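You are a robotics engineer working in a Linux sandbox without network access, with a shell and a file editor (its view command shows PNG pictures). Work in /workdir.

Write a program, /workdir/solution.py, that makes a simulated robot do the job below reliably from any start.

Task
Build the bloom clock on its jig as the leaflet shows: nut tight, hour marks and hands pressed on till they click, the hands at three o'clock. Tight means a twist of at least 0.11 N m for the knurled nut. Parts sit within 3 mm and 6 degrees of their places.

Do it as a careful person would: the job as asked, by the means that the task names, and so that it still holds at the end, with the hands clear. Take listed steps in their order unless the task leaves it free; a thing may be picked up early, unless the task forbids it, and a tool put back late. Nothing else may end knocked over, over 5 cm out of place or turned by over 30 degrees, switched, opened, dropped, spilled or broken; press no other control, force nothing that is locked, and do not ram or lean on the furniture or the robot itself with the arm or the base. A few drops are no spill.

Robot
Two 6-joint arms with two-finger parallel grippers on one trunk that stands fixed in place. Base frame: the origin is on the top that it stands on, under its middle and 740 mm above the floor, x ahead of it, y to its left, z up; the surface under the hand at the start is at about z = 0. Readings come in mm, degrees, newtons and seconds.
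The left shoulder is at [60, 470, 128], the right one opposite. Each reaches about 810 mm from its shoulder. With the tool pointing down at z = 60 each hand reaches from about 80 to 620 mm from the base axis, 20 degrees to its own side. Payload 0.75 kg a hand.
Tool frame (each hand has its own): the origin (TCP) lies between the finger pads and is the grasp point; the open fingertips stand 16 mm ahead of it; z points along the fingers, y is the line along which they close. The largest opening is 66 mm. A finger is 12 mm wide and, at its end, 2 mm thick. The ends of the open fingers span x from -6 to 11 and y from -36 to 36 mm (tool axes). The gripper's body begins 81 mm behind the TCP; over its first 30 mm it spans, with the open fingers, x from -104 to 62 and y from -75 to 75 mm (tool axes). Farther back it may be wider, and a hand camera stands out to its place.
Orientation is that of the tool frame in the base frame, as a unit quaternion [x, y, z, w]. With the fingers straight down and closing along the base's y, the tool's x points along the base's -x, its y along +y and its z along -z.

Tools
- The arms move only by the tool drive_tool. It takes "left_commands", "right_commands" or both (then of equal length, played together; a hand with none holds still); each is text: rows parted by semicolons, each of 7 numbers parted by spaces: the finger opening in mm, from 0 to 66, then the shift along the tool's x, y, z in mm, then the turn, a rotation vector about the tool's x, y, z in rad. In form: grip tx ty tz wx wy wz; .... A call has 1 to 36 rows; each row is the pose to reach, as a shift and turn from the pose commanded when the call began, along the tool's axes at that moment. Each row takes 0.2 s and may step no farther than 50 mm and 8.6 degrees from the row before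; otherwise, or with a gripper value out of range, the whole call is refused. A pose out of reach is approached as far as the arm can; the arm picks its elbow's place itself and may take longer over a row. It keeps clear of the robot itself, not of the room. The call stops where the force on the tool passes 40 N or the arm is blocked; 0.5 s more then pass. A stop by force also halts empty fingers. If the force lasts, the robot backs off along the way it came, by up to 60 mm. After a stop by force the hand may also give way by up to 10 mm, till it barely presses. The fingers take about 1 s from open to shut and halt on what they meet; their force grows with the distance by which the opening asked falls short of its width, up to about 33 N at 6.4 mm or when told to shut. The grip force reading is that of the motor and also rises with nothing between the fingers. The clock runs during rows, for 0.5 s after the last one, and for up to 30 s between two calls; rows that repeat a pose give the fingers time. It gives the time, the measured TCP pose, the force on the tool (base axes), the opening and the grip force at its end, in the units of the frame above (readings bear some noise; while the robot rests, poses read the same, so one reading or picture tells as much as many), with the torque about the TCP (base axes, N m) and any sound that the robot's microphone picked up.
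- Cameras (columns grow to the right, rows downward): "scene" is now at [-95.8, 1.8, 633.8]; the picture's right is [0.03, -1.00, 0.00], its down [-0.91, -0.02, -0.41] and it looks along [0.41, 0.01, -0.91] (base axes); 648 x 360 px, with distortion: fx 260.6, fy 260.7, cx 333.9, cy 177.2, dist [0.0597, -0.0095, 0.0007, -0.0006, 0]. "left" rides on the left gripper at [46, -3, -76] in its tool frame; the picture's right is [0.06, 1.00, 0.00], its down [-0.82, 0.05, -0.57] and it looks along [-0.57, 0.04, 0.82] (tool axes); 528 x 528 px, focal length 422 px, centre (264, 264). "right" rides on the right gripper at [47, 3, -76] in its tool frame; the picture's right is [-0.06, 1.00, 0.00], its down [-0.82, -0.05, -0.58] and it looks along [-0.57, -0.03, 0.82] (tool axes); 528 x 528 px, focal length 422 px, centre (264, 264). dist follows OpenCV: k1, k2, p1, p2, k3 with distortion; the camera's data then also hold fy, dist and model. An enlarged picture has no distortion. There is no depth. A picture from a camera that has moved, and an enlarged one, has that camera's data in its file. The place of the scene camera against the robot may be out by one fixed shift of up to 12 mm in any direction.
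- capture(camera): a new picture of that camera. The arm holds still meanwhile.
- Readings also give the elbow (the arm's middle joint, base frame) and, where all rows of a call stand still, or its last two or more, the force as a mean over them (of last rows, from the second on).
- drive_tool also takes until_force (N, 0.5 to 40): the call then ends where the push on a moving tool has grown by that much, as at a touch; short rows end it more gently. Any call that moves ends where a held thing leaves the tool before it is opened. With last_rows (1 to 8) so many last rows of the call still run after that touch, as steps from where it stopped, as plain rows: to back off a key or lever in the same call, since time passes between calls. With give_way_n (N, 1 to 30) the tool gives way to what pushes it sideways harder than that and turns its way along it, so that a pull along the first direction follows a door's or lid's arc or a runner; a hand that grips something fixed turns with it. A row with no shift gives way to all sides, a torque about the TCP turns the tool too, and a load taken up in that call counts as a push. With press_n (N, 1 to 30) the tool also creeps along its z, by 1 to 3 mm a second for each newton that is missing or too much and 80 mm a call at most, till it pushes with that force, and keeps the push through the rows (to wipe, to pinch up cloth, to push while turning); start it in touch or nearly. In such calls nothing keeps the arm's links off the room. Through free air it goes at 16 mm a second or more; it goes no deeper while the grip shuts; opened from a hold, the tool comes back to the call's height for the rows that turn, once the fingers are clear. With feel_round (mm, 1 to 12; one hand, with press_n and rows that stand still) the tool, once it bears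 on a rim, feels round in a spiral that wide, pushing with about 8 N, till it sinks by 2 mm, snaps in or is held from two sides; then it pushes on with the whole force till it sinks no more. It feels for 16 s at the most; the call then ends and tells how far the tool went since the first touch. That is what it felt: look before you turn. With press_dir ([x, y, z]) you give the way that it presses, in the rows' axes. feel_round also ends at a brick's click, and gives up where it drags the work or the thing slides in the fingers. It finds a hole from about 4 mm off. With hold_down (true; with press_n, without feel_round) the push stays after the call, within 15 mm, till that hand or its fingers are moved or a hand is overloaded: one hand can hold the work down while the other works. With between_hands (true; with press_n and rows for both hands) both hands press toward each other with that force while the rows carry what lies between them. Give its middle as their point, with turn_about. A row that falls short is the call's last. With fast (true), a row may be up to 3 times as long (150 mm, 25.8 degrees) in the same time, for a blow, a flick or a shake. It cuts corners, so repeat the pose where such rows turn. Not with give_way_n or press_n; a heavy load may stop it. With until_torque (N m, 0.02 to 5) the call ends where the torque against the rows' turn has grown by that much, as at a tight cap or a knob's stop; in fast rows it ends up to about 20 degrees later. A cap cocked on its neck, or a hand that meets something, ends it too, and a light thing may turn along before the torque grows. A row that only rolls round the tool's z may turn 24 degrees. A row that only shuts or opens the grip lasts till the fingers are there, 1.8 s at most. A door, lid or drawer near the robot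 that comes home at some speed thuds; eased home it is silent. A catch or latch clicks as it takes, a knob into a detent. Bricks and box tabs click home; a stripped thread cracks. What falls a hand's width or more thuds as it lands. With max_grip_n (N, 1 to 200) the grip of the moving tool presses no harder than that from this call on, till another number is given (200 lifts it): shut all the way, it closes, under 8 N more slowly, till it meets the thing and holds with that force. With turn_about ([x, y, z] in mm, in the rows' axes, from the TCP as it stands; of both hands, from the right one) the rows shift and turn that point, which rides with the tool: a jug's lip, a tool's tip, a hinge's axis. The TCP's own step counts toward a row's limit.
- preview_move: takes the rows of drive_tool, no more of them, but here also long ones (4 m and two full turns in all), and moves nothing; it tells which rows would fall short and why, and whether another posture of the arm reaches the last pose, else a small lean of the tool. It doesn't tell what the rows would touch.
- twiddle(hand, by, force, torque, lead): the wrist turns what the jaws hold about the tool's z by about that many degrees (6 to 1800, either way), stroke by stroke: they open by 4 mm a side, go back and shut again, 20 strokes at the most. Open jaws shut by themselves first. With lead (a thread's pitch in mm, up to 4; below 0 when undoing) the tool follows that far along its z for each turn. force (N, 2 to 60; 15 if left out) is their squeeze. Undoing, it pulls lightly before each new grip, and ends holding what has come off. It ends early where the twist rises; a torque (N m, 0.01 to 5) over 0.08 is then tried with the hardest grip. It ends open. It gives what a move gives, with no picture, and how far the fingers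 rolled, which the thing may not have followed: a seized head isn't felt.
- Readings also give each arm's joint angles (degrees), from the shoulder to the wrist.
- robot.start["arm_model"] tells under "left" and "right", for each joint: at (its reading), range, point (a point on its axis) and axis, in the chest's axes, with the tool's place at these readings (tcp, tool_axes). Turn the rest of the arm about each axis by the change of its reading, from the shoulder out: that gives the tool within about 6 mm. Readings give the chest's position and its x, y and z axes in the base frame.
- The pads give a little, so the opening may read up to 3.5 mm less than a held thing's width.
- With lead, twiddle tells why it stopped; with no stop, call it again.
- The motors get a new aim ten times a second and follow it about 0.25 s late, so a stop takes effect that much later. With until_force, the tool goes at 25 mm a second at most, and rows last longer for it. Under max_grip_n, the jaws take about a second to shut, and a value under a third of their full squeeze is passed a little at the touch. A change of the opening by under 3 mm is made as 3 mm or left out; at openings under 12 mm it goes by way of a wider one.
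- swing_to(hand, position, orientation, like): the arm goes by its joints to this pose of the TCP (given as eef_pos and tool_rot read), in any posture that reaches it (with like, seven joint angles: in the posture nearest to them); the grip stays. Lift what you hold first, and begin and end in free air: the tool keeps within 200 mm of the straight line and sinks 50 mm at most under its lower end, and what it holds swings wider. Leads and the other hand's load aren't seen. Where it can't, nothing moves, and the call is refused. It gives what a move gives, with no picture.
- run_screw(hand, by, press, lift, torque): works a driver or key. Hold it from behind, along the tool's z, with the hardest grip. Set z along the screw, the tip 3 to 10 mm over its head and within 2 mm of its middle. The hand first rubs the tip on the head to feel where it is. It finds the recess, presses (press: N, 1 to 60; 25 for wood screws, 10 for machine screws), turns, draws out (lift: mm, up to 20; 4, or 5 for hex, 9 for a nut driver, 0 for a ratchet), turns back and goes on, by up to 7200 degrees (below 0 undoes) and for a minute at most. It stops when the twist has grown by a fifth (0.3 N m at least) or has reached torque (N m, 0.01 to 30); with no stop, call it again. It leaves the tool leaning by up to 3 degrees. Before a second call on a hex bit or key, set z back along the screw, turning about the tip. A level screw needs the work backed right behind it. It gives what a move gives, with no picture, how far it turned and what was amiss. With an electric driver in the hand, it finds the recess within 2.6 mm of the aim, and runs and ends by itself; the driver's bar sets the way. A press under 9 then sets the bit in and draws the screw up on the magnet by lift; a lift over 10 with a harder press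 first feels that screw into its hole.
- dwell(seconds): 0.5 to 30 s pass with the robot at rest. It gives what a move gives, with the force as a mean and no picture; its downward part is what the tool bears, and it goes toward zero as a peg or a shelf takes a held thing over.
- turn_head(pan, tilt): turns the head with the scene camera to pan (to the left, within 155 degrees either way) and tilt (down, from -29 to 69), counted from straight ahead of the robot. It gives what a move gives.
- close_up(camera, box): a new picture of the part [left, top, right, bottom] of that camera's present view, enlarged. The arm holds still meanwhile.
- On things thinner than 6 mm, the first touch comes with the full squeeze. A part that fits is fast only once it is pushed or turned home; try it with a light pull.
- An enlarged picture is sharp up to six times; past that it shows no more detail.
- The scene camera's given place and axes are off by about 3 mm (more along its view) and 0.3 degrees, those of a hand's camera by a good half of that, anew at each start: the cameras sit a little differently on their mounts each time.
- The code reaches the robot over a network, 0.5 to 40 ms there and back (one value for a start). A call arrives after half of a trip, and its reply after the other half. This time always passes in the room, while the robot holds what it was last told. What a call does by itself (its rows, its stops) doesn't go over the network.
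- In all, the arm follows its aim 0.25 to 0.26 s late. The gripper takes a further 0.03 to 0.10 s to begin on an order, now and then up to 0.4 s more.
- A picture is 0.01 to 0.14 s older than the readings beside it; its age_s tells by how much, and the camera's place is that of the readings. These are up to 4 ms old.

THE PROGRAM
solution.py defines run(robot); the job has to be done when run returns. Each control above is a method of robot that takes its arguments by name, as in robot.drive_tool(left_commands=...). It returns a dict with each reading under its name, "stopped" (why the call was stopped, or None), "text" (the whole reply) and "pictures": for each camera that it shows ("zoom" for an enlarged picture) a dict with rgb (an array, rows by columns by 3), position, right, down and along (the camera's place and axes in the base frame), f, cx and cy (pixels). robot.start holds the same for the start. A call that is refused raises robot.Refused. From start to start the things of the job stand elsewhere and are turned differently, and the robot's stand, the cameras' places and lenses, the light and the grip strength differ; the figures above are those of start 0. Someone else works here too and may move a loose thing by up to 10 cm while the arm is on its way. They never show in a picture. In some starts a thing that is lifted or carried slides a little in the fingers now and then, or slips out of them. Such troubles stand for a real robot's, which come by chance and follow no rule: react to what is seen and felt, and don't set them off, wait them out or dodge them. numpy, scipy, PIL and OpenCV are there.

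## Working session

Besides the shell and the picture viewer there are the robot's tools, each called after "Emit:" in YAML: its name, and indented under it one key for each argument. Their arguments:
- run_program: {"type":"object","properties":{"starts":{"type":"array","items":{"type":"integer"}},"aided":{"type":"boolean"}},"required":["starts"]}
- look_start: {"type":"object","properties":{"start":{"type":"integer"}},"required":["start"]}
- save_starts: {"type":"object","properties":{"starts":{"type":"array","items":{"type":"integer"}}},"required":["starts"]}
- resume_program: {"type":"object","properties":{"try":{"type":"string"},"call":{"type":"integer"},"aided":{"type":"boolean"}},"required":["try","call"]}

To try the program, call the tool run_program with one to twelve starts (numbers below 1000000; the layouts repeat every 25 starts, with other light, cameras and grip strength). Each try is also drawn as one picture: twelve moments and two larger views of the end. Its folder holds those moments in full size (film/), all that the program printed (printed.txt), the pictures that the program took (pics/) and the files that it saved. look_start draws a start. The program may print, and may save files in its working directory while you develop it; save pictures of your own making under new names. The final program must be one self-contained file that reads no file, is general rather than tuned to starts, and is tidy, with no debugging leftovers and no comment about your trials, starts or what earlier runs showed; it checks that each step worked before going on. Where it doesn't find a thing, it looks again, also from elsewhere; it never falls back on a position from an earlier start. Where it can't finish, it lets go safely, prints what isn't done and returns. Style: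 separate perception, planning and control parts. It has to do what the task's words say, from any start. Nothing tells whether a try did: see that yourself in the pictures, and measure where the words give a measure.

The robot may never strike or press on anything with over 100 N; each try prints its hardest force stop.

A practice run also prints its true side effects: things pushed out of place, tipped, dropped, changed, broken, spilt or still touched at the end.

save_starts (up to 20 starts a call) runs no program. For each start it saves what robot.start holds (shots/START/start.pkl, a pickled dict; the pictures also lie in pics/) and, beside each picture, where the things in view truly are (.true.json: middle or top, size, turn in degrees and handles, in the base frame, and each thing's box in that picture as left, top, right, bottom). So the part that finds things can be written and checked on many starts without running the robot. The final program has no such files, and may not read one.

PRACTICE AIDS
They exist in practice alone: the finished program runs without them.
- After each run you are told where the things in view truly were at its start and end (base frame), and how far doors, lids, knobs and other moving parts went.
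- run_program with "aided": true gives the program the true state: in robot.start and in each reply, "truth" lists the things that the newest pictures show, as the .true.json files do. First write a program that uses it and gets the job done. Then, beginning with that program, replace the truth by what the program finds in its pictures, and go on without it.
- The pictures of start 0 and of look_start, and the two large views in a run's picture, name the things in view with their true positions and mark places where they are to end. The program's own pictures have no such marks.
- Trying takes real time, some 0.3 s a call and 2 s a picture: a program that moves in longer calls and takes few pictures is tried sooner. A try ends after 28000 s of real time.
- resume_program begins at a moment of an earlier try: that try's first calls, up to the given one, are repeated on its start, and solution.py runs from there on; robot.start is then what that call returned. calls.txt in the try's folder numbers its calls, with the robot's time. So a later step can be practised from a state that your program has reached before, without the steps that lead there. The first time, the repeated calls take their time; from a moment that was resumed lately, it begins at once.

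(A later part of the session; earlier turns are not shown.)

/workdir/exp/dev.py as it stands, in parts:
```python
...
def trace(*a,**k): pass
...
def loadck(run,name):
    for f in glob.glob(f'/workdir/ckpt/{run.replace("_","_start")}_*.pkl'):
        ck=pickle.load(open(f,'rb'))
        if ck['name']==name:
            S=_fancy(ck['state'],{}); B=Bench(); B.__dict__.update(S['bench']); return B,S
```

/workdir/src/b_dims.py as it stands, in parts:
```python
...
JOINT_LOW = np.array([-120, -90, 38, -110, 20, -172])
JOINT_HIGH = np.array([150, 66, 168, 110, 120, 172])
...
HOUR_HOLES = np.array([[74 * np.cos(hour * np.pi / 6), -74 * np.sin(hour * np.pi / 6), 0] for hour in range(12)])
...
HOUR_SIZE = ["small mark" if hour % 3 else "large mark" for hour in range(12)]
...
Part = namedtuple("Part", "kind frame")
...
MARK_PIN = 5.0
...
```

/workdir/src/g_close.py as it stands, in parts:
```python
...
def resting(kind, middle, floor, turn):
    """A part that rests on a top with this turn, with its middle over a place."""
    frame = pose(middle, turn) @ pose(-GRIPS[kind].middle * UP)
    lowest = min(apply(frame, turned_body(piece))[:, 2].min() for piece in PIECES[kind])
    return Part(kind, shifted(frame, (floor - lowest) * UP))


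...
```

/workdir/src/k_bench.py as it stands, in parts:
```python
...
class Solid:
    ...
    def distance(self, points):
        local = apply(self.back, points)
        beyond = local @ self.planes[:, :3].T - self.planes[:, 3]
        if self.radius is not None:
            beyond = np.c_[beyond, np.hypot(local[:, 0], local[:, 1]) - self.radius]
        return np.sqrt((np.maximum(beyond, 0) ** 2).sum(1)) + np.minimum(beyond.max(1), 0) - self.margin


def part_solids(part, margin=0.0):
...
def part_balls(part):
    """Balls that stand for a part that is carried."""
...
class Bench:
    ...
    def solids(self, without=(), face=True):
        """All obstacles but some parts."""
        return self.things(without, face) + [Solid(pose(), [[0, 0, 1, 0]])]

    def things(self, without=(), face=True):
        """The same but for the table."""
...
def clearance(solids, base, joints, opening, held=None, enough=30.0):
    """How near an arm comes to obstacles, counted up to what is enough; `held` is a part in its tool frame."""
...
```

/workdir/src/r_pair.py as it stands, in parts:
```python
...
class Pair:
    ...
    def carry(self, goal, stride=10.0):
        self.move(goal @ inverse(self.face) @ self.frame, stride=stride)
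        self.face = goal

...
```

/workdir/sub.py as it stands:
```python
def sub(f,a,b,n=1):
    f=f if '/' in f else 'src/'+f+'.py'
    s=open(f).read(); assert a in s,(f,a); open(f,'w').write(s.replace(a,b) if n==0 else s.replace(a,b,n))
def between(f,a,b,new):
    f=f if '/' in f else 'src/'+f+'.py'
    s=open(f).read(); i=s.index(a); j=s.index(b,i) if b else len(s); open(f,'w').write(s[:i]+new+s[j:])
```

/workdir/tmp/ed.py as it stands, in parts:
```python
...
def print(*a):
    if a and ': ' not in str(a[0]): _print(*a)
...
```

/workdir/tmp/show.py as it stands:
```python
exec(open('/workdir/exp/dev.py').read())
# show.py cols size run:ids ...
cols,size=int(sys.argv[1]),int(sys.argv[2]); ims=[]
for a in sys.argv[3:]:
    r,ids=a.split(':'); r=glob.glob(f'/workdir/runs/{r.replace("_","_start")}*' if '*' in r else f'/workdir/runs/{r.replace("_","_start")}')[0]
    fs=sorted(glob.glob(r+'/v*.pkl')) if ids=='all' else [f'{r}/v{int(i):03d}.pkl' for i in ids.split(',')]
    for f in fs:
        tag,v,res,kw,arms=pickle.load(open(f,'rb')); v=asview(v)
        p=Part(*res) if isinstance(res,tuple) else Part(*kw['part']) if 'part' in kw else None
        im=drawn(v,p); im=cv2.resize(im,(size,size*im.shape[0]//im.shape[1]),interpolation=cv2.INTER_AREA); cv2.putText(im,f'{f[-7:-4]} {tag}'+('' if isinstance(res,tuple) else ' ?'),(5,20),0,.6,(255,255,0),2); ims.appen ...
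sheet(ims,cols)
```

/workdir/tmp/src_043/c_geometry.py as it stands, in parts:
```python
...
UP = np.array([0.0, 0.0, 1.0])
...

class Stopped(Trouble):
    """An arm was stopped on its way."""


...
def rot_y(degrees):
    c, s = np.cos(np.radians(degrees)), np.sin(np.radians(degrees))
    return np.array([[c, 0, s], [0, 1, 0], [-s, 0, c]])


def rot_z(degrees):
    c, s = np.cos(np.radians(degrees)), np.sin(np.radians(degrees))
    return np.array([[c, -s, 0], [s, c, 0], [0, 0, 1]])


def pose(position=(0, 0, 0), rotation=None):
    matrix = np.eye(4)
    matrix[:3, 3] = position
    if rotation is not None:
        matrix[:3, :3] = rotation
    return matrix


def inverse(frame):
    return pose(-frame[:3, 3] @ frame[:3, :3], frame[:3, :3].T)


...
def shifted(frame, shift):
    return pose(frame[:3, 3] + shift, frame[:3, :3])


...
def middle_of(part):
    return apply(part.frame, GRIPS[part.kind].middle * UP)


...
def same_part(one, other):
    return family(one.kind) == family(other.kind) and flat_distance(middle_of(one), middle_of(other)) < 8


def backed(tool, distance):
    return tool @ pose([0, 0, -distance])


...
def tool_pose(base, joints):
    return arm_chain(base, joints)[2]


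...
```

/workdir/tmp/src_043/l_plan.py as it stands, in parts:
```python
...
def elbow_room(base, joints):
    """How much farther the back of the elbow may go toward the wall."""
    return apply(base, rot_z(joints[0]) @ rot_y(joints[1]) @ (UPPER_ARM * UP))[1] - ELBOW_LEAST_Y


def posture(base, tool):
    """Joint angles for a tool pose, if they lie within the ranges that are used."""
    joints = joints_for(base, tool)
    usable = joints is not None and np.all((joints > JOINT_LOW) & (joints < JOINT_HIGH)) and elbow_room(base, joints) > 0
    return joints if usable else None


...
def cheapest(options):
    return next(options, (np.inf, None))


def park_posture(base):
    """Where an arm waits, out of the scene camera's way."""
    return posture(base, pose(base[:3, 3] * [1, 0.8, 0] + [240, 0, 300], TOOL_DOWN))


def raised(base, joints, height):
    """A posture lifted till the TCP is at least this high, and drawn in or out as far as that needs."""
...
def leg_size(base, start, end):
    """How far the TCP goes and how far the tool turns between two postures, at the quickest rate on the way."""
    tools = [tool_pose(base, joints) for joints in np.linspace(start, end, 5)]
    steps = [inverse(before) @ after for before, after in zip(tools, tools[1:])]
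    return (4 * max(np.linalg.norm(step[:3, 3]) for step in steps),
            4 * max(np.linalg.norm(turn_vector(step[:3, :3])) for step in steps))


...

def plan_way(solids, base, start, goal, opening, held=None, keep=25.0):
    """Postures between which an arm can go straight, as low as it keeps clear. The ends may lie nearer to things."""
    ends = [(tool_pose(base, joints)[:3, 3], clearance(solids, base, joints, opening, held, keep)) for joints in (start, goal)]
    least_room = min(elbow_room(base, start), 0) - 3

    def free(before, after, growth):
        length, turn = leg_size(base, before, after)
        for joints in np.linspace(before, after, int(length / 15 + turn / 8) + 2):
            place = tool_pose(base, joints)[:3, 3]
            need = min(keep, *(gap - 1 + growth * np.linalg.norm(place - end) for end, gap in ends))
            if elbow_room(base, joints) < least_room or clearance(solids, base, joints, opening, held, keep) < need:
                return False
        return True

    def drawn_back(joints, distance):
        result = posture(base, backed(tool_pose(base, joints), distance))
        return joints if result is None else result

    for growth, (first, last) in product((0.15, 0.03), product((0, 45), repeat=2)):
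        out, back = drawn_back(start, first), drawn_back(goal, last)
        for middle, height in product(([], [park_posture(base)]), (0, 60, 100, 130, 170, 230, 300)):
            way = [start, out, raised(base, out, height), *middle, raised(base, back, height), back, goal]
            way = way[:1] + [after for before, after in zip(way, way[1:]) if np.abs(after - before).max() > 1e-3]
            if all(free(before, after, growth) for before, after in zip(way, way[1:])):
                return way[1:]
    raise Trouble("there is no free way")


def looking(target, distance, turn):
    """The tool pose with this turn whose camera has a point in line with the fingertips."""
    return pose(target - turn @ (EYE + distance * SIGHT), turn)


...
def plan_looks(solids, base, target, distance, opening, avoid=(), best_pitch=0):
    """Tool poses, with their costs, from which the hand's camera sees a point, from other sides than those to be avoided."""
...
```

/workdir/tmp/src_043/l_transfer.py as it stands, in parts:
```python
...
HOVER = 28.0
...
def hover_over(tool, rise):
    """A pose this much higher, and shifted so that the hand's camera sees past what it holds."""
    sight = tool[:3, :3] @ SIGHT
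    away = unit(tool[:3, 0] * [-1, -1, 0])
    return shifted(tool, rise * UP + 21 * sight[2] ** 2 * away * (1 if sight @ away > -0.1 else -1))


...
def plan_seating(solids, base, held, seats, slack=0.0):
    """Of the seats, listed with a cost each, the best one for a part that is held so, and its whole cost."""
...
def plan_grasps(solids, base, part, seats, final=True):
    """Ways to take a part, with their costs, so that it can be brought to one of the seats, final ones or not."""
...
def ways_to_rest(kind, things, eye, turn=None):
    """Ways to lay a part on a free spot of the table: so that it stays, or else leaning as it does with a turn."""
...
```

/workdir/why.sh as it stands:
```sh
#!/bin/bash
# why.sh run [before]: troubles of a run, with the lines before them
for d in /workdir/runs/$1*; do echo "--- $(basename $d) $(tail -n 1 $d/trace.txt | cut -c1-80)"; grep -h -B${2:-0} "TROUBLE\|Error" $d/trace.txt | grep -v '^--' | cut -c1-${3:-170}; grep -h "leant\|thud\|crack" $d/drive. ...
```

View /workdir/tmp/a.png

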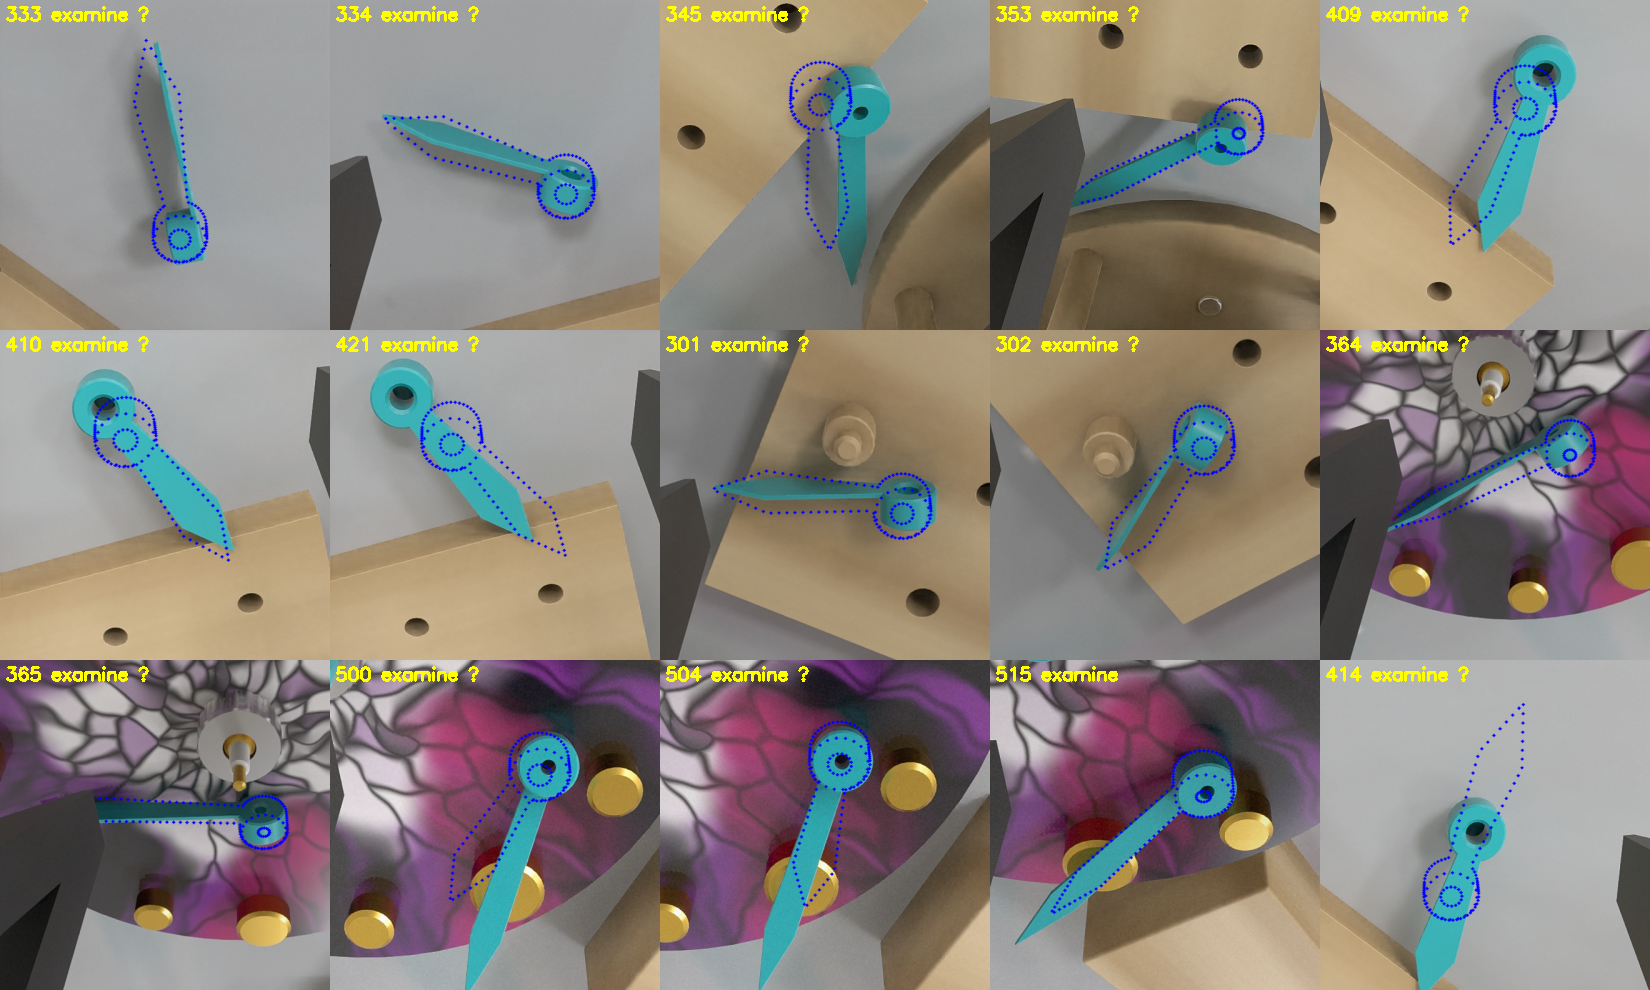

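```bash
cd /workdir; grep -l "left the\|leaves\|slipped\|thud" runs/0[34]*/drive.txt | grep -v 044_; grep -H "stopped\|left the\|leaves\|slip\|thud" runs/03[6-9]*/drive.txt runs/04[0-3]*/drive.txt | sed 's/q=.*op=/op=/' | cut -c1-220 | head -20; ./why.sh 043 0 150
```

```text
--- 043_start0 == checkpoint minute hand call 1026 t=1210.9
--- 043_start10 == checkpoint minute hand call 1055 t=1235.0
--- 043_start11 == checkpoint minute hand call 995 t=1168.7
--- 043_start12 == checkpoint minute hand call 1101 t=1284.4
 18 t=188 TROUBLE why=an arm was stopped: stopped in row 17 (right hand): the held thing left the tool; the commanded pose is now the measured one
117 t=681 TROUBLE why=the large mark is no longer where it was
--- 043_start13 == checkpoint minute hand call 1193 t=1417.2
145 t=816 TROUBLE why=the small mark is no longer where it was
269 t=1338 TROUBLE why=an arm does not come to rest where it should
--- 043_start2 == checkpoint minute hand call 1043 t=1216.0
164 t=794 TROUBLE why=the small mark is no longer where it was
--- 043_start8 == checkpoint minute hand call 1067 t=1233.1
 59 t=420 TROUBLE why=an arm was stopped: stopped in row 10 (right hand): the force on the tool passed its limit at 40 N (the readings are from after 
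--- 043_start9 == checkpoint minute hand call 1044 t=1267.2
  3 t=136 TROUBLE why=there is no free way
```

```bash
cd /workdir; sed -n 14,34p runs/043_start12/trace.txt | cut -c1-200; grep -n "held thing\|heard" runs/0[234][0-9]_*/drive.txt | grep -v "044_\|snap\|click" | sed 's/q=.*op=/op=/' | cut -c1-250 | head -20; grep -h "TROUBLE" runs/03[6-9]*/trace.txt runs/04[0-2]*/trace.txt | sed 's/.*why=//' | cut -c1-80| sort | uniq -c | sort -rn
```

```text
 11 t=157 left movement [353.2  -58.09  40.  ] tilt 0.0 [(0.92, 'mo', 0)] d=[ 0.09 -0.33  0.  ] [0.   0.   0.13]
== checkpoint movement call 124 t=157.9
 12 t=161 survey n=[8. 4. 1. 1. 1. 1. 0.] board=[ 396.94 -290.05   -1.27]
 13 t=165 examine washer [ 395.16 -363.76   21.  ] tilt 0.0 [(1.0, 'wa', 0), ('free', 1.0, 1.0, (0.0))] d=[0.08 0.54 0.  ] [0. 0. 0.]
 14 t=168 hover washer [ 395.02 -363.87   21.  ] tilt 0.0 [(1.0, 'wa', 0)] d=[-0.14 -0.11  0.  ] [0. 0. 0.] lean=10.02 pitch=10.0
 15 t=178 settle ok=1.0 secs=8.1 miss=[-0.02  0.12 -0.53]
 16 t=180 gripped opening=24.8 off=[-0.35  0.21 -0.77]
 17 t=182 held washer [ 395.28 -362.76   47.65] tilt 0.9 [(1.0, 'wa', 1)] d=[ 0.17 -0.17 -0.12] [-0.09  0.8   0.  ]
 18 t=188 TROUBLE why=an arm was stopped: stopped in row 17 (right hand): the held thing left the tool; the commanded pose is now the measured one
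 19 t=195 survey n=[8. 4. 1. 1. 1. 1. 0.] board=[ 396.92 -290.09   -1.27]
 20 t=199 examine washer [ 366.27 -173.35    0.  ] tilt 0.0 [(1.0, 'wa', 0), ('free', 1.0, 1.0, (-0.5))] d=[-0.33  0.59  0.  ] [0. 0. 0.]
 21 t=202 hover washer [ 366.31 -173.59    0.  ] tilt 0.0 [(1.0, 'wa', 0)] d=[ 0.05 -0.23  0.  ] [0. 0. 0.] lean=10.11 pitch=10.0
 22 t=210 settle ok=1.0 secs=5.7 miss=[ 0.15  0.34 -0.39]
 23 t=212 gripped opening=23.8 off=[ 0.49 -0.31 -0.58]
 24 t=214 held washer [ 367.53 -171.02   23.45] tilt 2.7 [(1.0, 'wa', 3)] d=[ 0.66  2.45 -3.07] [-0.04 -2.73  0.  ]
 25 t=218 held washer [361.72 -46.13 104.77] tilt 0.4 [(1.0, 'wa', 0)] d=[ 0.03  0.05 -0.12] [ 0.12 -0.18  0.  ]
 26 t=218 shaft movement [353.11 -58.18  40.  ] tilt 0.0 [(1.0, 'wa', 0)] d=[-0.09 -0.09  0.  ] [0. 0. 0.] share=0.99
 27 t=221 settle ok=1.0 secs=1.2 miss=[-0.42 -0.55 -2.45]
 28 t=231 settle ok=1.0 secs=8.0 miss=[-0.49 -0.32 -5.39]
 29 t=233 sunk off=[ 0.46 -0.57 15.52]
 30 t=234 sunk off=[ 0.33 -0.42 14.45]
      9 an hour's hole is not to be seen
      6 no minute hand can be taken
      5 there is no room for both hands at the face's rim
      5 the small mark is no longer where it was
      3 the minute hand is not between the fingers
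      2 there is no free way
      2 the small mark does not go into its place
      2 the small mark does not click
      2 the minute hand is no longer where it was
      1 there is no room to press from above
      1 the washer does not go into its place
      1 the nut is no longer where it was
      1 the movement has slipped
      1 the movement does not go into its place
      1 the minute hand has turned in the fingers
      1 the minute hand has not stayed in its place
      1 the large mark does not go into its place
      1 the hour hand has turned in the fingers
      1 no small mark can be taken
      1 an arm was stopped: stopped in row 5 (right hand): the held thing left the tool;
      1 an arm was stopped: stopped in row 2 (right hand): the force on the tool passed 
      1 a pose is out of reach
```

```bash
cd /workdir; grep -B6 -A3 "held thing left" runs/03[6-9]*/trace.txt runs/04[0-2]*/trace.txt | cut -c1-220; grep -B3 -A2 "has slipped" runs/03[6-9]*/trace.txt | cut -c1-220; grep -l "held thing" runs/*/printed.txt runs/*/calls.txt runs/*/*.txt 2>/dev/null | sort -u | head -20
```

```text
runs/038_start5/trace.txt- 23 t=215 survey n=[8. 4. 1. 1. 1. 1. 0.] board=[ 356.05 -284.01   -0.09]
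runs/038_start5/trace.txt- 24 t=219 examine washer [ 354.82 -358.58   21.  ] tilt 0.0 [(0.99, 'wa', 0), ('free', 0.99, 1.0, (-1.0))] d=[-0.58 -0.61  0.  ] [0. 0. 0.]
runs/038_start5/trace.txt- 25 t=221 hover washer [ 355.39 -358.64   21.  ] tilt 0.0 [(1.0, 'wa', 0)] d=[ 0.58 -0.06  0.  ] [0. 0. 0.] lean=0.1 pitch=0.0
runs/038_start5/trace.txt- 26 t=230 settle ok=1.0 secs=6.7 miss=[ 0.05 -0.17 -0.44]
runs/038_start5/trace.txt- 27 t=232 gripped opening=25.0 off=[-0.33 -0.25 -0.45]
runs/038_start5/trace.txt- 28 t=234 held washer [ 355.96 -358.83   48.48] tilt 0.7 [(1.0, 'wa', 1)] d=[-0.1   0.07 -0.52] [0.14 0.74 0.  ]
runs/038_start5/trace.txt: 29 t=237 TROUBLE why=an arm was stopped: stopped in row 5 (right hand): the held thing left the tool; the commanded pose is now the measured one
runs/038_start5/trace.txt- 30 t=243 survey n=[8. 4. 1. 1. 1. 1. 0.] board=[ 355.9  -284.07   -0.06]
runs/038_start5/trace.txt- 31 t=246 examine washer [ 375.72 -353.19   12.  ] tilt 0.0 [(0.93, 'wa', 0), ('free', 0.93, 0.96, (-0.7))] d=[-0.92 -0.3   0.  ] [0. 0. 0.]
runs/038_start5/trace.txt- 32 t=248 hover washer [ 375.84 -353.21   12.  ] tilt 0.0 [(1.0, 'wa', 0)] d=[ 0.12 -0.02  0.  ] [0. 0. 0.] lean=0.1 pitch=0.0
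runs/038_start5/trace.txt-  5 t=139 gripped opening=6.2 off=[ 0.07  0.15 -0.09]
runs/038_start5/trace.txt-  6 t=141 held movement [ 208.65 -222.09   23.41] tilt 5.4 [0.48, 0.57] d=[-1.06 -0.12 -4.46] [ 5.23 -0.05  0.7 ]
runs/038_start5/trace.txt-  7 t=148 held NONE movement [326.59 -65.15  61.01] [0.54, 0.55]
runs/038_start5/trace.txt:  8 t=148 TROUBLE why=the movement has slipped
runs/038_start5/trace.txt-  9 t=153 held movement [327.19 -65.67 103.2 ] tilt 1.6 [0.67, 0.58] d=[ 0.07 -0.74 -1.78] [-1.22 -0.65  0.04]
runs/038_start5/trace.txt- 10 t=159 held movement [316.85 -41.37  59.92] tilt 1.1 [0.64, 0.53] d=[-0.78  1.47 -2.04] [ 0.49  1.11 -0.03]
runs/038_start5/trace.txt
runs/043_start12/trace.txt
```

```bash
cd /workdir; cat > tmp/slides.py <<'E'
import glob,re,numpy as np
for f in sorted(glob.glob('/workdir/runs/03[6-9]*/trace.txt')+glob.glob('/workdir/runs/04*/trace.txt')):
    out=[];prev='';n=0
    for l in open(f):
        m=re.match(r'\s*(\d+) t=(\d+) held (\D+?) \[.*d=\[([^\]]*)\] \[([^\]]*)\]',l)
        if m:
            n+=1
            d=np.array(m[4].split(),float); r=np.array(m[5].split(),float)
            if np.linalg.norm(d)>2.0 or np.linalg.norm(r)>5: out.append(f"{m[1]}:{m[3][:2]}{m[3].split()[-1][0]}{'L' if 'gripped' in prev else 'C'} {np.linalg.norm(d):.1f}/{d[2]:.1f}/{np.linalg.norm(r):.0f}")
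        if 'held thing' in l: out.append('OUT')
        prev=l
    print(f.split('/')[-2],n,' | '.join(out))
E
python3 tmp/slides.py
```

```text
036_start0 28 
036_start2 4 
036_start4 38 
036_start7 44 133:smmC 3.5/-2.3/8 | 143:smmC 8.9/7.7/29
037_start4 1 
038_start0 38 252:mihC 0.8/0.5/6
038_start1 36 
038_start2 42 96:lamC 2.3/1.6/19 | 105:lamC 2.6/-0.3/21
038_start3 36 240:mihC 3.0/2.9/2
038_start5 45 6:momL 4.6/-4.5/5 | 10:momC 2.6/-2.0/1 | 18:momC 4.8/-4.0/3 | OUT | 35:wawL 3.6/-3.3/5 | 52:wawL 3.8/-3.5/6 | 116:lamC 2.5/-2.5/0 | 285:mihC 1.2/0.5/11
038_start6 36 75:lamC 2.7/-2.7/0
038_start7 33 236:hohC 1.4/-0.7/14
038_start8 28 
042_start7 8 
043_start0 39 7:momC 2.9/-2.2/1
043_start10 39 
043_start11 39 7:momC 3.0/-2.4/1
043_start12 39 OUT | 24:wawL 4.0/-3.1/3
043_start13 46 7:momC 5.1/-4.7/3 | 85:lamC 2.4/1.7/19 | 86:lamC 2.4/-1.0/19
043_start2 41 86:lamC 2.4/1.6/20 | 87:lamC 2.4/-1.0/20 | 233:smmC 2.7/0.5/13
043_start8 38 95:lamC 2.0/-1.0/10 | 96:lamC 1.9/1.2/10
043_start9 38 223:smmL 3.2/3.1/3
044_start14 42 
044_start15 37 102:nunC 0.4/-0.3/5
044_start16 49 255:lamL 2.5/0.4/22 | 519:mihL 3.8/1.8/27
044_start17 45 259:smmL 2.9/-2.9/3
044_start18 38 
044_start19 42 
```

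```bash
cd /workdir; p(){ awk -v a=$2 -v b=$3 '($1+0>=a && $1+0<=b) {print}' runs/044_start$1/trace.txt | grep -v search | cut -c1-200; echo; }; p 16 29 54; p 18 19 48; p 15 50 110; p 16 421 438; p 16 112 120
```

```text
 29 t=255 TROUBLE why=test drop
 30 t=262 survey n=[10.  3.  1.  1.  1.  1.  0.] board=[ 356.07 -287.45   -1.15]
 31 t=266 examine NONE washer [ 382.63 -280.77   12.  ] [(0.37, 'wa', 0), ('free', 0.37, 0.32, (2.8))]
 32 t=270 examine NONE washer [ 382.63 -280.77   12.  ] [(0.31, 'wa', 0), ('free', 0.31, 0.23, (4.8))]
 35 t=281 examine NONE washer [ 380.31 -280.21   12.  ] [(0.38, 'wa', 0), ('free', 0.38, 0.42, (-2.6))]
 36 t=284 examine NONE washer [ 380.31 -280.21   12.  ] [(0.24, 'wa', 0), ('free', 0.24, 0.21, (0.9))]
 40 t=300 examine NONE washer [ 381.38 -280.39   12.  ] [(0.44, 'wa', 0), ('free', 0.44, 0.44, (-1.1))]
 41 t=303 examine NONE washer [ 381.38 -280.39   12.  ] [(0.2, 'wa', 0), ('free', 0.2, 0.2, (0.7))]
 43 t=310 examine NONE washer [ 377.73 -277.73   12.  ] [(0.41, 'wa', 0), ('free', 0.41, 0.44, (-0.9))]
 44 t=314 examine NONE washer [ 377.73 -277.73   12.  ] [(0.27, 'wa', 0), ('free', 0.27, 0.28, (4.6))]
 54 t=373 TROUBLE why=no washer can be taken

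 19 t=188 TROUBLE why=test drop
 20 t=193 survey n=[8. 4. 1. 1. 1. 1. 0.] board=[ 395.85 -283.89    0.03]
 21 t=197 examine NONE washer [ 395.78 -360.88   21.  ] [(0.52, 'wa', 0), ('free', 0.52, 0.44, (0.8))]
 22 t=200 examine NONE washer [ 395.78 -360.88   21.  ] [(0.56, 'wa', 0), ('free', 0.56, 0.54, (-0.2))]
 25 t=212 examine NONE washer [ 394.45 -360.56   21.  ] [(0.49, 'wa', 0), ('free', 0.49, 0.52, (0.6))]
 26 t=215 examine NONE washer [ 394.45 -360.56   21.  ] [(0.56, 'wa', 0), ('free', 0.56, 0.56, (-0.0))]
 29 t=229 examine NONE washer [ 392.56 -361.29   21.  ] [(0.46, 'wa', 0), ('free', 0.46, 0.46, (0.8))]
 30 t=232 examine NONE washer [ 392.56 -361.29   21.  ] [(0.49, 'wa', 0), ('free', 0.49, 0.52, (-0.2))]
 32 t=238 examine NONE washer [ 394.32 -359.88   21.  ] [(0.52, 'wa', 0), ('free', 0.52, 0.39, (0.9))]
 33 t=242 examine NONE washer [ 394.32 -359.88   21.  ] [(0.48, 'wa', 0), ('free', 0.48, 0.52, (-0.2))]
 43 t=296 examine NONE washer [ 393.91 -359.39   21.  ] [(0.49, 'wa', 0), ('free', 0.49, 0.49, (0.2))]
 44 t=299 examine NONE washer [ 393.91 -359.39   21.  ] [(0.49, 'wa', 0), ('free', 0.49, 0.49, (-0.3))]
 46 t=306 examine NONE washer [ 393.65 -359.41   21.  ] [(0.45, 'wa', 0), ('free', 0.45, 0.45, (0.6))]
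 47 t=309 examine NONE washer [ 393.65 -359.41   21.  ] [(0.49, 'wa', 0), ('free', 0.49, 0.52, (-0.2))]
 48 t=309 TROUBLE why=no washer can be taken

 50 t=300 TROUBLE why=test drop
 51 t=308 survey n=[8. 4. 0. 0. 1. 1. 0.] board=[ 356.6  -283.31   -0.02]
 54 t=322 examine NONE nut [ 227.65 -130.8     0.  ] [(0.61, 'nu', 0), ('free', 0.61, 0.61, (0.4))]
 55 t=326 examine NONE nut [ 227.65 -130.8     0.  ] [(0.62, 'nu', 0), ('free', 0.62, 0.62, (0.1))]
 61 t=354 examine NONE nut [ 226.76 -130.38    0.  ] [(0.64, 'nu', 0), ('free', 0.64, 0.64, (0.2))]
 62 t=357 examine NONE nut [ 226.76 -130.38    0.  ] [(0.61, 'nu', 0), ('free', 0.61, 0.73, (1.7))]
 71 t=405 TROUBLE why=no nut can be taken
 72 t=410 survey n=[8. 4. 0. 0. 1. 1. 0.] board=[ 356.6  -283.31   -0.01]
 75 t=425 examine NONE nut [ 227.55 -130.29    0.  ] [(0.61, 'nu', 0), ('free', 0.61, 0.61, (0.2))]
 76 t=428 examine NONE nut [ 227.55 -130.29    0.  ] [(0.64, 'nu', 0), ('free', 0.64, 0.64, (0.1))]
 82 t=456 examine NONE nut [ 226.78 -131.02    0.  ] [(0.62, 'nu', 0), ('free', 0.62, 0.62, (0.1))]
 83 t=459 examine NONE nut [ 226.78 -131.02    0.  ] [(0.62, 'nu', 0), ('free', 0.62, 0.62, (0.2))]
 92 t=508 TROUBLE why=no nut can be taken
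 93 t=513 survey n=[8. 4. 0. 0. 1. 1. 0.] board=[ 356.67 -283.35    0.06]
 96 t=528 examine NONE nut [ 227.48 -131.12    0.  ] [(0.62, 'nu', 0), ('free', 0.62, 0.62, (0.1))]
 97 t=531 examine nut [ 228.21 -131.1     0.  ] tilt 0.0 [(0.69, 'nu', 0), ('free', 0.69, 0.69, (-2.6))] d=[0.73 0.01 0.  ] [0. 0. 0.]
 98 t=537 hover nut [ 227.81 -130.77    0.  ] tilt 0.0 [(0.66, 'nu', 0)] d=[-0.41  0.34  0.  ] [0. 0. 0.] lean=18.02 pitch=18.0
 99 t=540 settle ok=1.0 secs=1.1 miss=[-0.09  0.45 -0.34]
100 t=542 gripped opening=20.6 off=[ 0.06 -0.42 -0.37]
101 t=544 held nut [ 226.95 -132.24   27.55] tilt 0.6 [0.76, 0.76, 0.76] d=[-0.02 -0.48  0.4 ] [ 0.02  0.14 -0.  ]
102 t=549 held nut [316.58 -50.94 104.55] tilt 5.0 [0.71, 0.71, 0.77] d=[ 0.1   0.29 -0.3 ] [ 0.83 -5.01  0.04]
103 t=550 held nut [317.52 -50.15 104.73] tilt 1.6 [0.72, 0.72, 0.72] d=[ 0.15  0.79 -0.91] [ 1.51 -0.29  0.  ]
104 t=550 shaft movement [310.18 -61.18  40.  ] tilt 0.0 [0.72, 0.72, 0.72] d=[-0.21 -0.72  0.  ] [0. 0. 0.] share=0.96
105 t=553 settle ok=1.0 secs=0.0 miss=[ 0.02 -0.38 -1.54]
106 t=562 settle ok=1.0 secs=7.8 miss=[-0.51 -0.6  -3.83]
107 t=564 sunk off=[-0.01  0.12  8.27]
108 t=569 sunk off=[-0.37  0.45  5.45]
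109 t=573 left nut [308.05 -64.86  71.1 ] tilt 0.0 [(0.73, 'nu', 0)] d=[-2.13 -3.68  0.  ] [0. 0. 0.]
110 t=573 TROUBLE why=the nut does not lie in its place

421 t=2025 TROUBLE why=test drop
422 t=2031 survey n=[0. 1. 1. 0. 1. 1. 0.] board=[ 353.55 -289.03   -1.88]
438 t=2116 TROUBLE why=no small mark can be taken

112 t=640 face off=[ 0.05  0.16 -0.43] turn=[ 0.39 -0.53 -0.34] z=82.07
113 t=649 face off=[-0.1  -0.8   1.46] turn=[ 0.07  0.06 -0.18] z=64.96
114 t=659 survey n=[10.  3.  1.  1.  1.  1.  0.] board=[ 356.09 -287.46   -1.15]
115 t=664 examine nut [ 110.17 -161.06   -0.  ] tilt 0.0 [(0.97, 'nu', 0), ('free', 0.97, 0.97, (0.0))] d=[ 0.31 -0.4   0.  ] [0. 0. 0.]
116 t=666 hover nut [ 107.3  -157.57   -0.  ] tilt 0.0 [(0.66, 'nu', 0)] d=[-2.87  3.49  0.  ] [0. 0. 0.] lean=0.08 pitch=0.0
117 t=674 settle ok=1.0 secs=5.7 miss=[-0.26  0.16  0.03]
118 t=676 gripped opening=0.0 off=[-0.11 -0.58 -0.16]
119 t=678 TROUBLE why=the nut is not between the fingers
120 t=685 survey n=[10.  3.  1.  1.  1.  1.  0.] board=[ 356.09 -287.46   -1.15]
```

```bash
cd /workdir; python3 tmp/show.py 5 330 044_16:31,32,115,116 044_18:21,22 044_15:54,55,101,103,109,112; ls runs/044_start16/ | grep -v '^v[0-9]' ; ls runs/044_start16/pics | wc -l; ls runs/044_start16/film
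```

```text
calls.txt
drive.txt
film
film.png
pics
printed.txt
solution.py
tau.txt
trace.txt
1948
00_0s.png
01_148s.png
02_335s.png
03_685s.png
04_1061s.png
05_1332s.png
06_1542s.png
07_1678s.png
08_1902s.png
09_2212s.png
10_2355s.png
11_2567s.png
```

View /workdir/tmp/a.png

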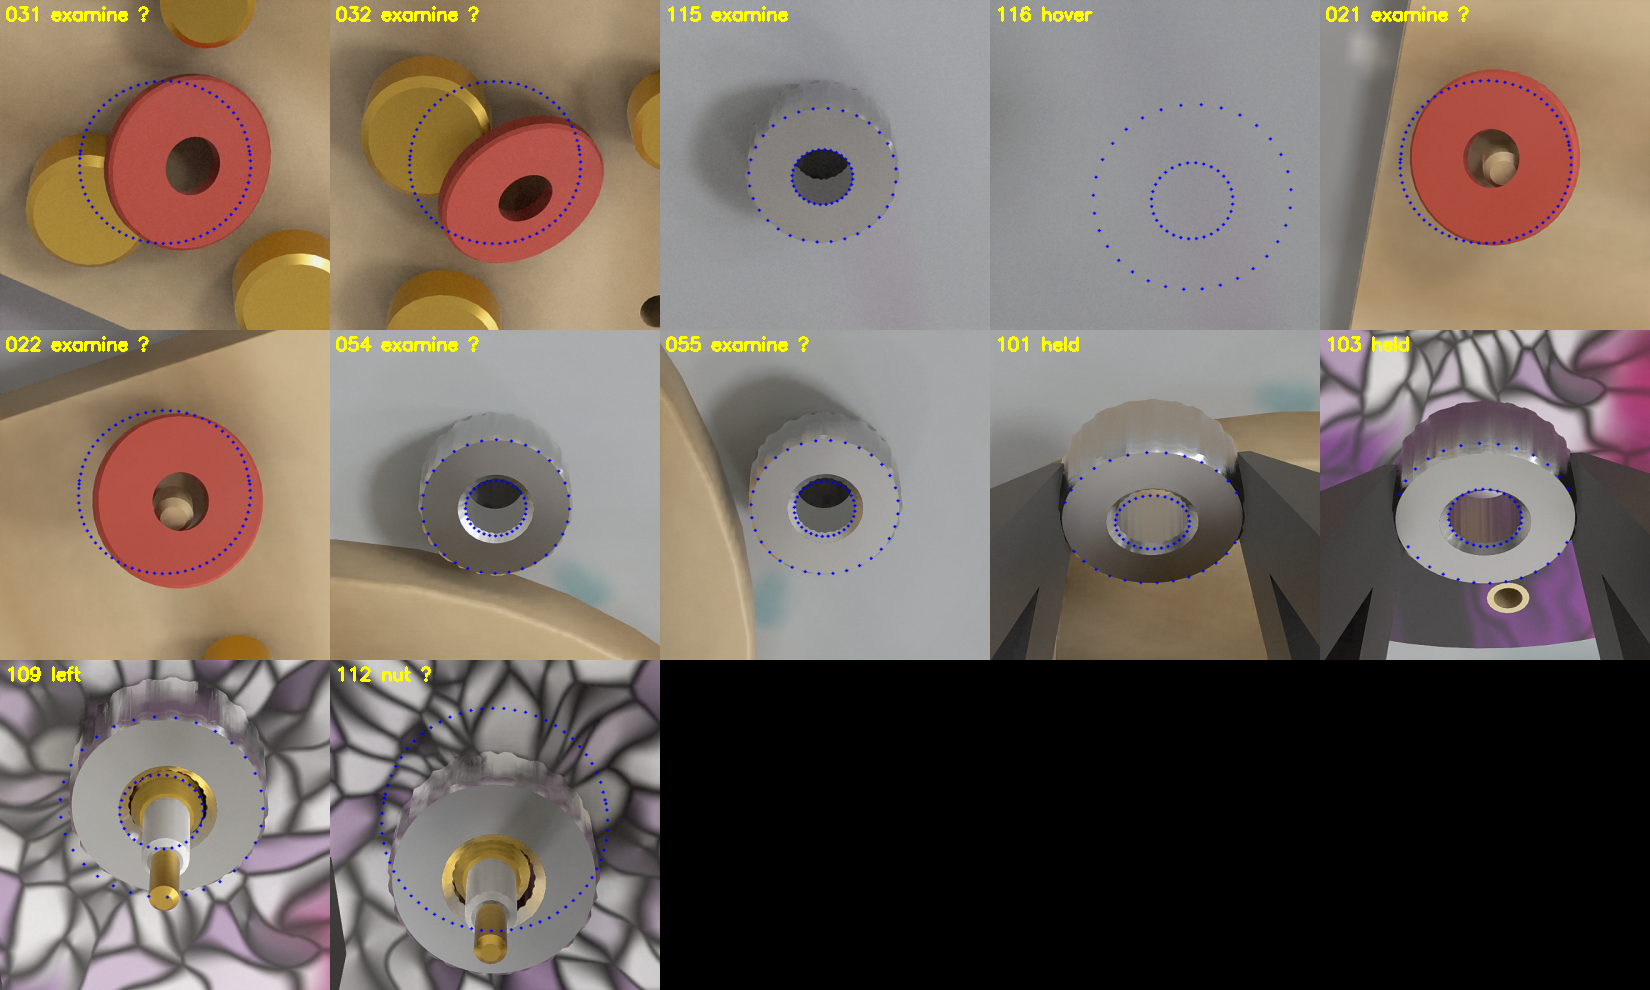

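```bash
cd /workdir
cat > tmp/ed.py <<'E'
from sub import *
between('l_plan','def plan_way(','def looking(','''def grow_way(free, start, goal, between):
    """A free way, found by growing trees from both its ends toward each other and toward random postures."""
    chance, trees = np.random.default_rng(), [[[start]], [[goal]]]

    def grown(tree, aim):
        branch = min(tree, key=lambda branch: np.linalg.norm(branch[-1] - aim))
        for joints in np.linspace(branch[-1], aim, int(np.linalg.norm(aim - branch[-1]) / 10) + 2)[1:]:
            if not free(branch[-1], joints):
                break
            branch = branch + [joints]
            tree.append(branch)
        return branch

    for turn in range(400):
        aim = chance.dirichlet(np.full(3, 0.3)) @ [start, goal, between] + chance.normal(0, [8, 12, 12, 15, 15, 15])
        one = grown(trees[turn % 2], np.clip(aim, JOINT_LOW, JOINT_HIGH))
        other = grown(trees[1 - turn % 2], one[-1])
        if np.allclose(one[-1], other[-1]):
            return other + one[::-1] if turn % 2 else one + other[::-1]
    raise NoWay("there is no free way")


def plan_way(solids, base, start, goal, opening, held=None, keep=25.0):
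    """Postures between which an arm can go straight, as low as it keeps clear. The ends may lie nearer to things."""
    ends = [(tool_pose(base, joints)[:3, 3], clearance(solids, base, joints, opening, held, keep)) for joints in (start, goal)]
    least_room = min(elbow_room(base, start), 0) - 3

    def free(before, after, growth=0.08):
        length, turn = leg_size(base, before, after)
        for joints in np.linspace(before, after, int(length / 15 + turn / 8) + 2):
            place = tool_pose(base, joints)[:3, 3]
            need = min(keep, *(gap - 1 + growth * np.linalg.norm(place - end) for end, gap in ends))
            if elbow_room(base, joints) < least_room or clearance(solids, base, joints, opening, held, keep) < need:
                return False
        return True

    def drawn_back(joints, distance):
        result = posture(base, backed(tool_pose(base, joints), distance))
        return joints if result is None else result

    for growth, (first, last) in product((0.15, 0.03), product((0, 45), repeat=2)):
        out, back = drawn_back(start, first), drawn_back(goal, last)
        for middle, height in product(([], [park_posture(base)]), (0, 60, 100, 130, 170, 230, 300)):
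            way = [start, out, raised(base, out, height), *middle, raised(base, back, height), back, goal]
            way = way[:1] + [after for before, after in zip(way, way[1:]) if np.abs(after - before).max() > 1e-3]
            if all(free(before, after, growth) for before, after in zip(way, way[1:])):
                return way[1:]
    way, kept = grow_way(free, start, goal, park_posture(base)), [0]
    while kept[-1] < len(way) - 1:
        kept.append(next(index for index in range(len(way) - 1, kept[-1], -1) if index == kept[-1] + 1 or free(way[kept[-1]], way[index])))
    return [way[index] for index in kept[1:]]


''')
sub('c_geometry','''class Stopped(Trouble):''','''class NoWay(Trouble):
    """No way was found by which an arm can get somewhere."""


class Stopped(Trouble):''')
E
python3 tmp/ed.py
cat > tmp/w1.py <<'E'
exec(open('/workdir/exp/dev.py').read())
B,S=loadck('044_15','small mark 6'); base=S['right']['base']; print([(p.kind,p.frame[:3,3]) for p in B.loose])
_g=grow_way; used=[0]
def grow_way(*a): used[0]+=1; return _g(*a)
rng=np.random.default_rng(int(sys.argv[1])); park=park_posture(base)
holes=[(0,B.face@pose(HOUR_HOLES[h]-MARK_PIN*UP)) for h in (1,2,4,5)]
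def way(tag,sol,a,b,op,held=None):
    t=time.time(); u=used[0]
    try: w=plan_way(sol,base,a,b,op,held); r=len(w)
    except NoWay: r='FAIL'
    if used[0]>u or time.time()-t>2: print(tag,r,'rrt' if used[0]>u else '',f'{time.time()-t:.1f}s',[round(clearance(sol,base,j,op,held),1) for j in (a,b)],flush=True)
n=0
for k in range(40):
    xy=[66.7,-158] if k==0 else rng.uniform([40,-420],[480,60]); 
    part=resting('small mark',np.r_[xy,0],0,rot_z(rng.uniform(0,360))@rot_y(90 if k%2==0 else 180))
    if min(s.distance(part_balls(part)[:,:3]).min() for s in B.things())<2: continue
    sol=B.solids()+part_solids(part,1.5)
    c,look=cheapest(plan_looks(sol,base,middle_of(part),185,50))
    if look is None: print('no look',xy); continue
    way(f'look {np.round(xy)}',sol,park,posture(base,look),50)
    seats=holes if k%2==0 else [(0,p.frame) for p in ways_to_rest('small mark',B.things(),np.array([-95,0,633.]))]
    for (c,g),_ in zip(plan_grasps(B.solids(),base,part,seats),range(2)):
        n+=1
        way(f'grasp {np.round(xy)}',sol,posture(base,look),posture(base,backed(part.frame@g.tool,HOVER)),g.opening)
        held=Part(part.kind,inverse(g.tool)); seat=plan_seating(B.solids(),base,held,seats,0.8)[1]
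        if seat is not None: way(f'carry {np.round(xy)}',B.solids(),posture(base,shifted(part.frame@g.tool,HOVER*UP)),posture(base,hover_over(seat@inverse(held.frame),19)),12,held)
print(n,'grasps')
E
timeout 550 python3 tmp/w1.py 0
```

```text
[('minute hand', array([ 245.43, -444.03,    0.  ])), ('hour hand', array([ 238.14, -307.17,    0.  ])), ('small mark', array([  66.7 , -158.04,    6.5 ])), ('small mark', array([ 418.02, -252.65,    6.5 ]))]
grasp [ 55. -70.] 4  3.7s [np.float64(20.3), np.float64(18.7)]
grasp [ 55. -70.] 3  4.0s [np.float64(20.3), np.float64(13.4)]
32 grasps
```

```bash
cd /workdir; cat > tmp/w2.py <<'E'
exec(open('/workdir/tmp/w1.py').read().split('n=0')[0])
part=B.loose[2]; print(part.frame[:3,2])
free=[(0,B.face@pose(HOUR_HOLES[h]-MARK_PIN*UP)) for h in range(12) if HOUR_SIZE[h]=='small mark']
free=[f for f in free if not any(same_part(Part('small mark',f[1]),p) for p in B.fitted)]
stops=[(0,p.frame) for p in ways_to_rest('small mark',B.things([part]),np.array([-95,0,633.]))]
for seats in (free,stops):
  for (c,g),_ in zip(plan_grasps(B.solids([part]),base,part,seats),range(3)):
    goal=posture(base,backed(part.frame@g.tool,HOVER)); print(round(c,1),goal)
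    way('grasp',B.solids(),park,goal,g.opening)
    print([(i,round(clearance([s],base,goal,g.opening),1)) for i,s in enumerate(B.solids()) if clearance([s],base,goal,g.opening)<29])
E
timeout 550 python3 tmp/w2.py 0
```

```text
[('minute hand', array([ 245.43, -444.03,    0.  ])), ('hour hand', array([ 238.14, -307.17,    0.  ])), ('small mark', array([  66.7 , -158.04,    6.5 ])), ('small mark', array([ 418.02, -252.65,    6.5 ]))]
[-1.    0.02 -0.01]
8.9 [117.41  16.04 118.35 -37.    71.69 -41.36]
grasp 2 rrt 6.8s [30.0, np.float64(19.0)]
[(0, np.float64(19.0)), (26, np.float64(20.9)), (54, np.float64(23.2))]
9.3 [115.04  13.15 119.47 -34.11  68.48 -45.19]
grasp 2 rrt 6.4s [30.0, np.float64(19.0)]
[(0, np.float64(19.0)), (26, np.float64(21.1)), (54, np.float64(25.2))]
9.9 [118.85  18.1  117.56 -39.81  75.15 141.26]
grasp 2 rrt 5.0s [30.0, np.float64(19.0)]
[(0, np.float64(19.0)), (26, np.float64(20.8)), (54, np.float64(21.1))]
0.6 [ 95.04   2.28 123.9   -6.62  54.42 -80.16]
grasp 2 rrt 6.4s [30.0, np.float64(19.0)]
[(0, np.float64(19.0)), (25, np.float64(24.9)), (26, np.float64(20.5))]
0.6 [ 91.19   1.87 124.1   -0.49  53.9  -87.61]
grasp 1  3.4s [30.0, np.float64(20.1)]
[(0, np.float64(20.1)), (25, np.float64(24.6)), (26, np.float64(20.8))]
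0.7 [ 86.05   2.03 124.14   5.69  54.07  83.61]
[(25, np.float64(24.1)), (26, np.float64(20.5))]
```

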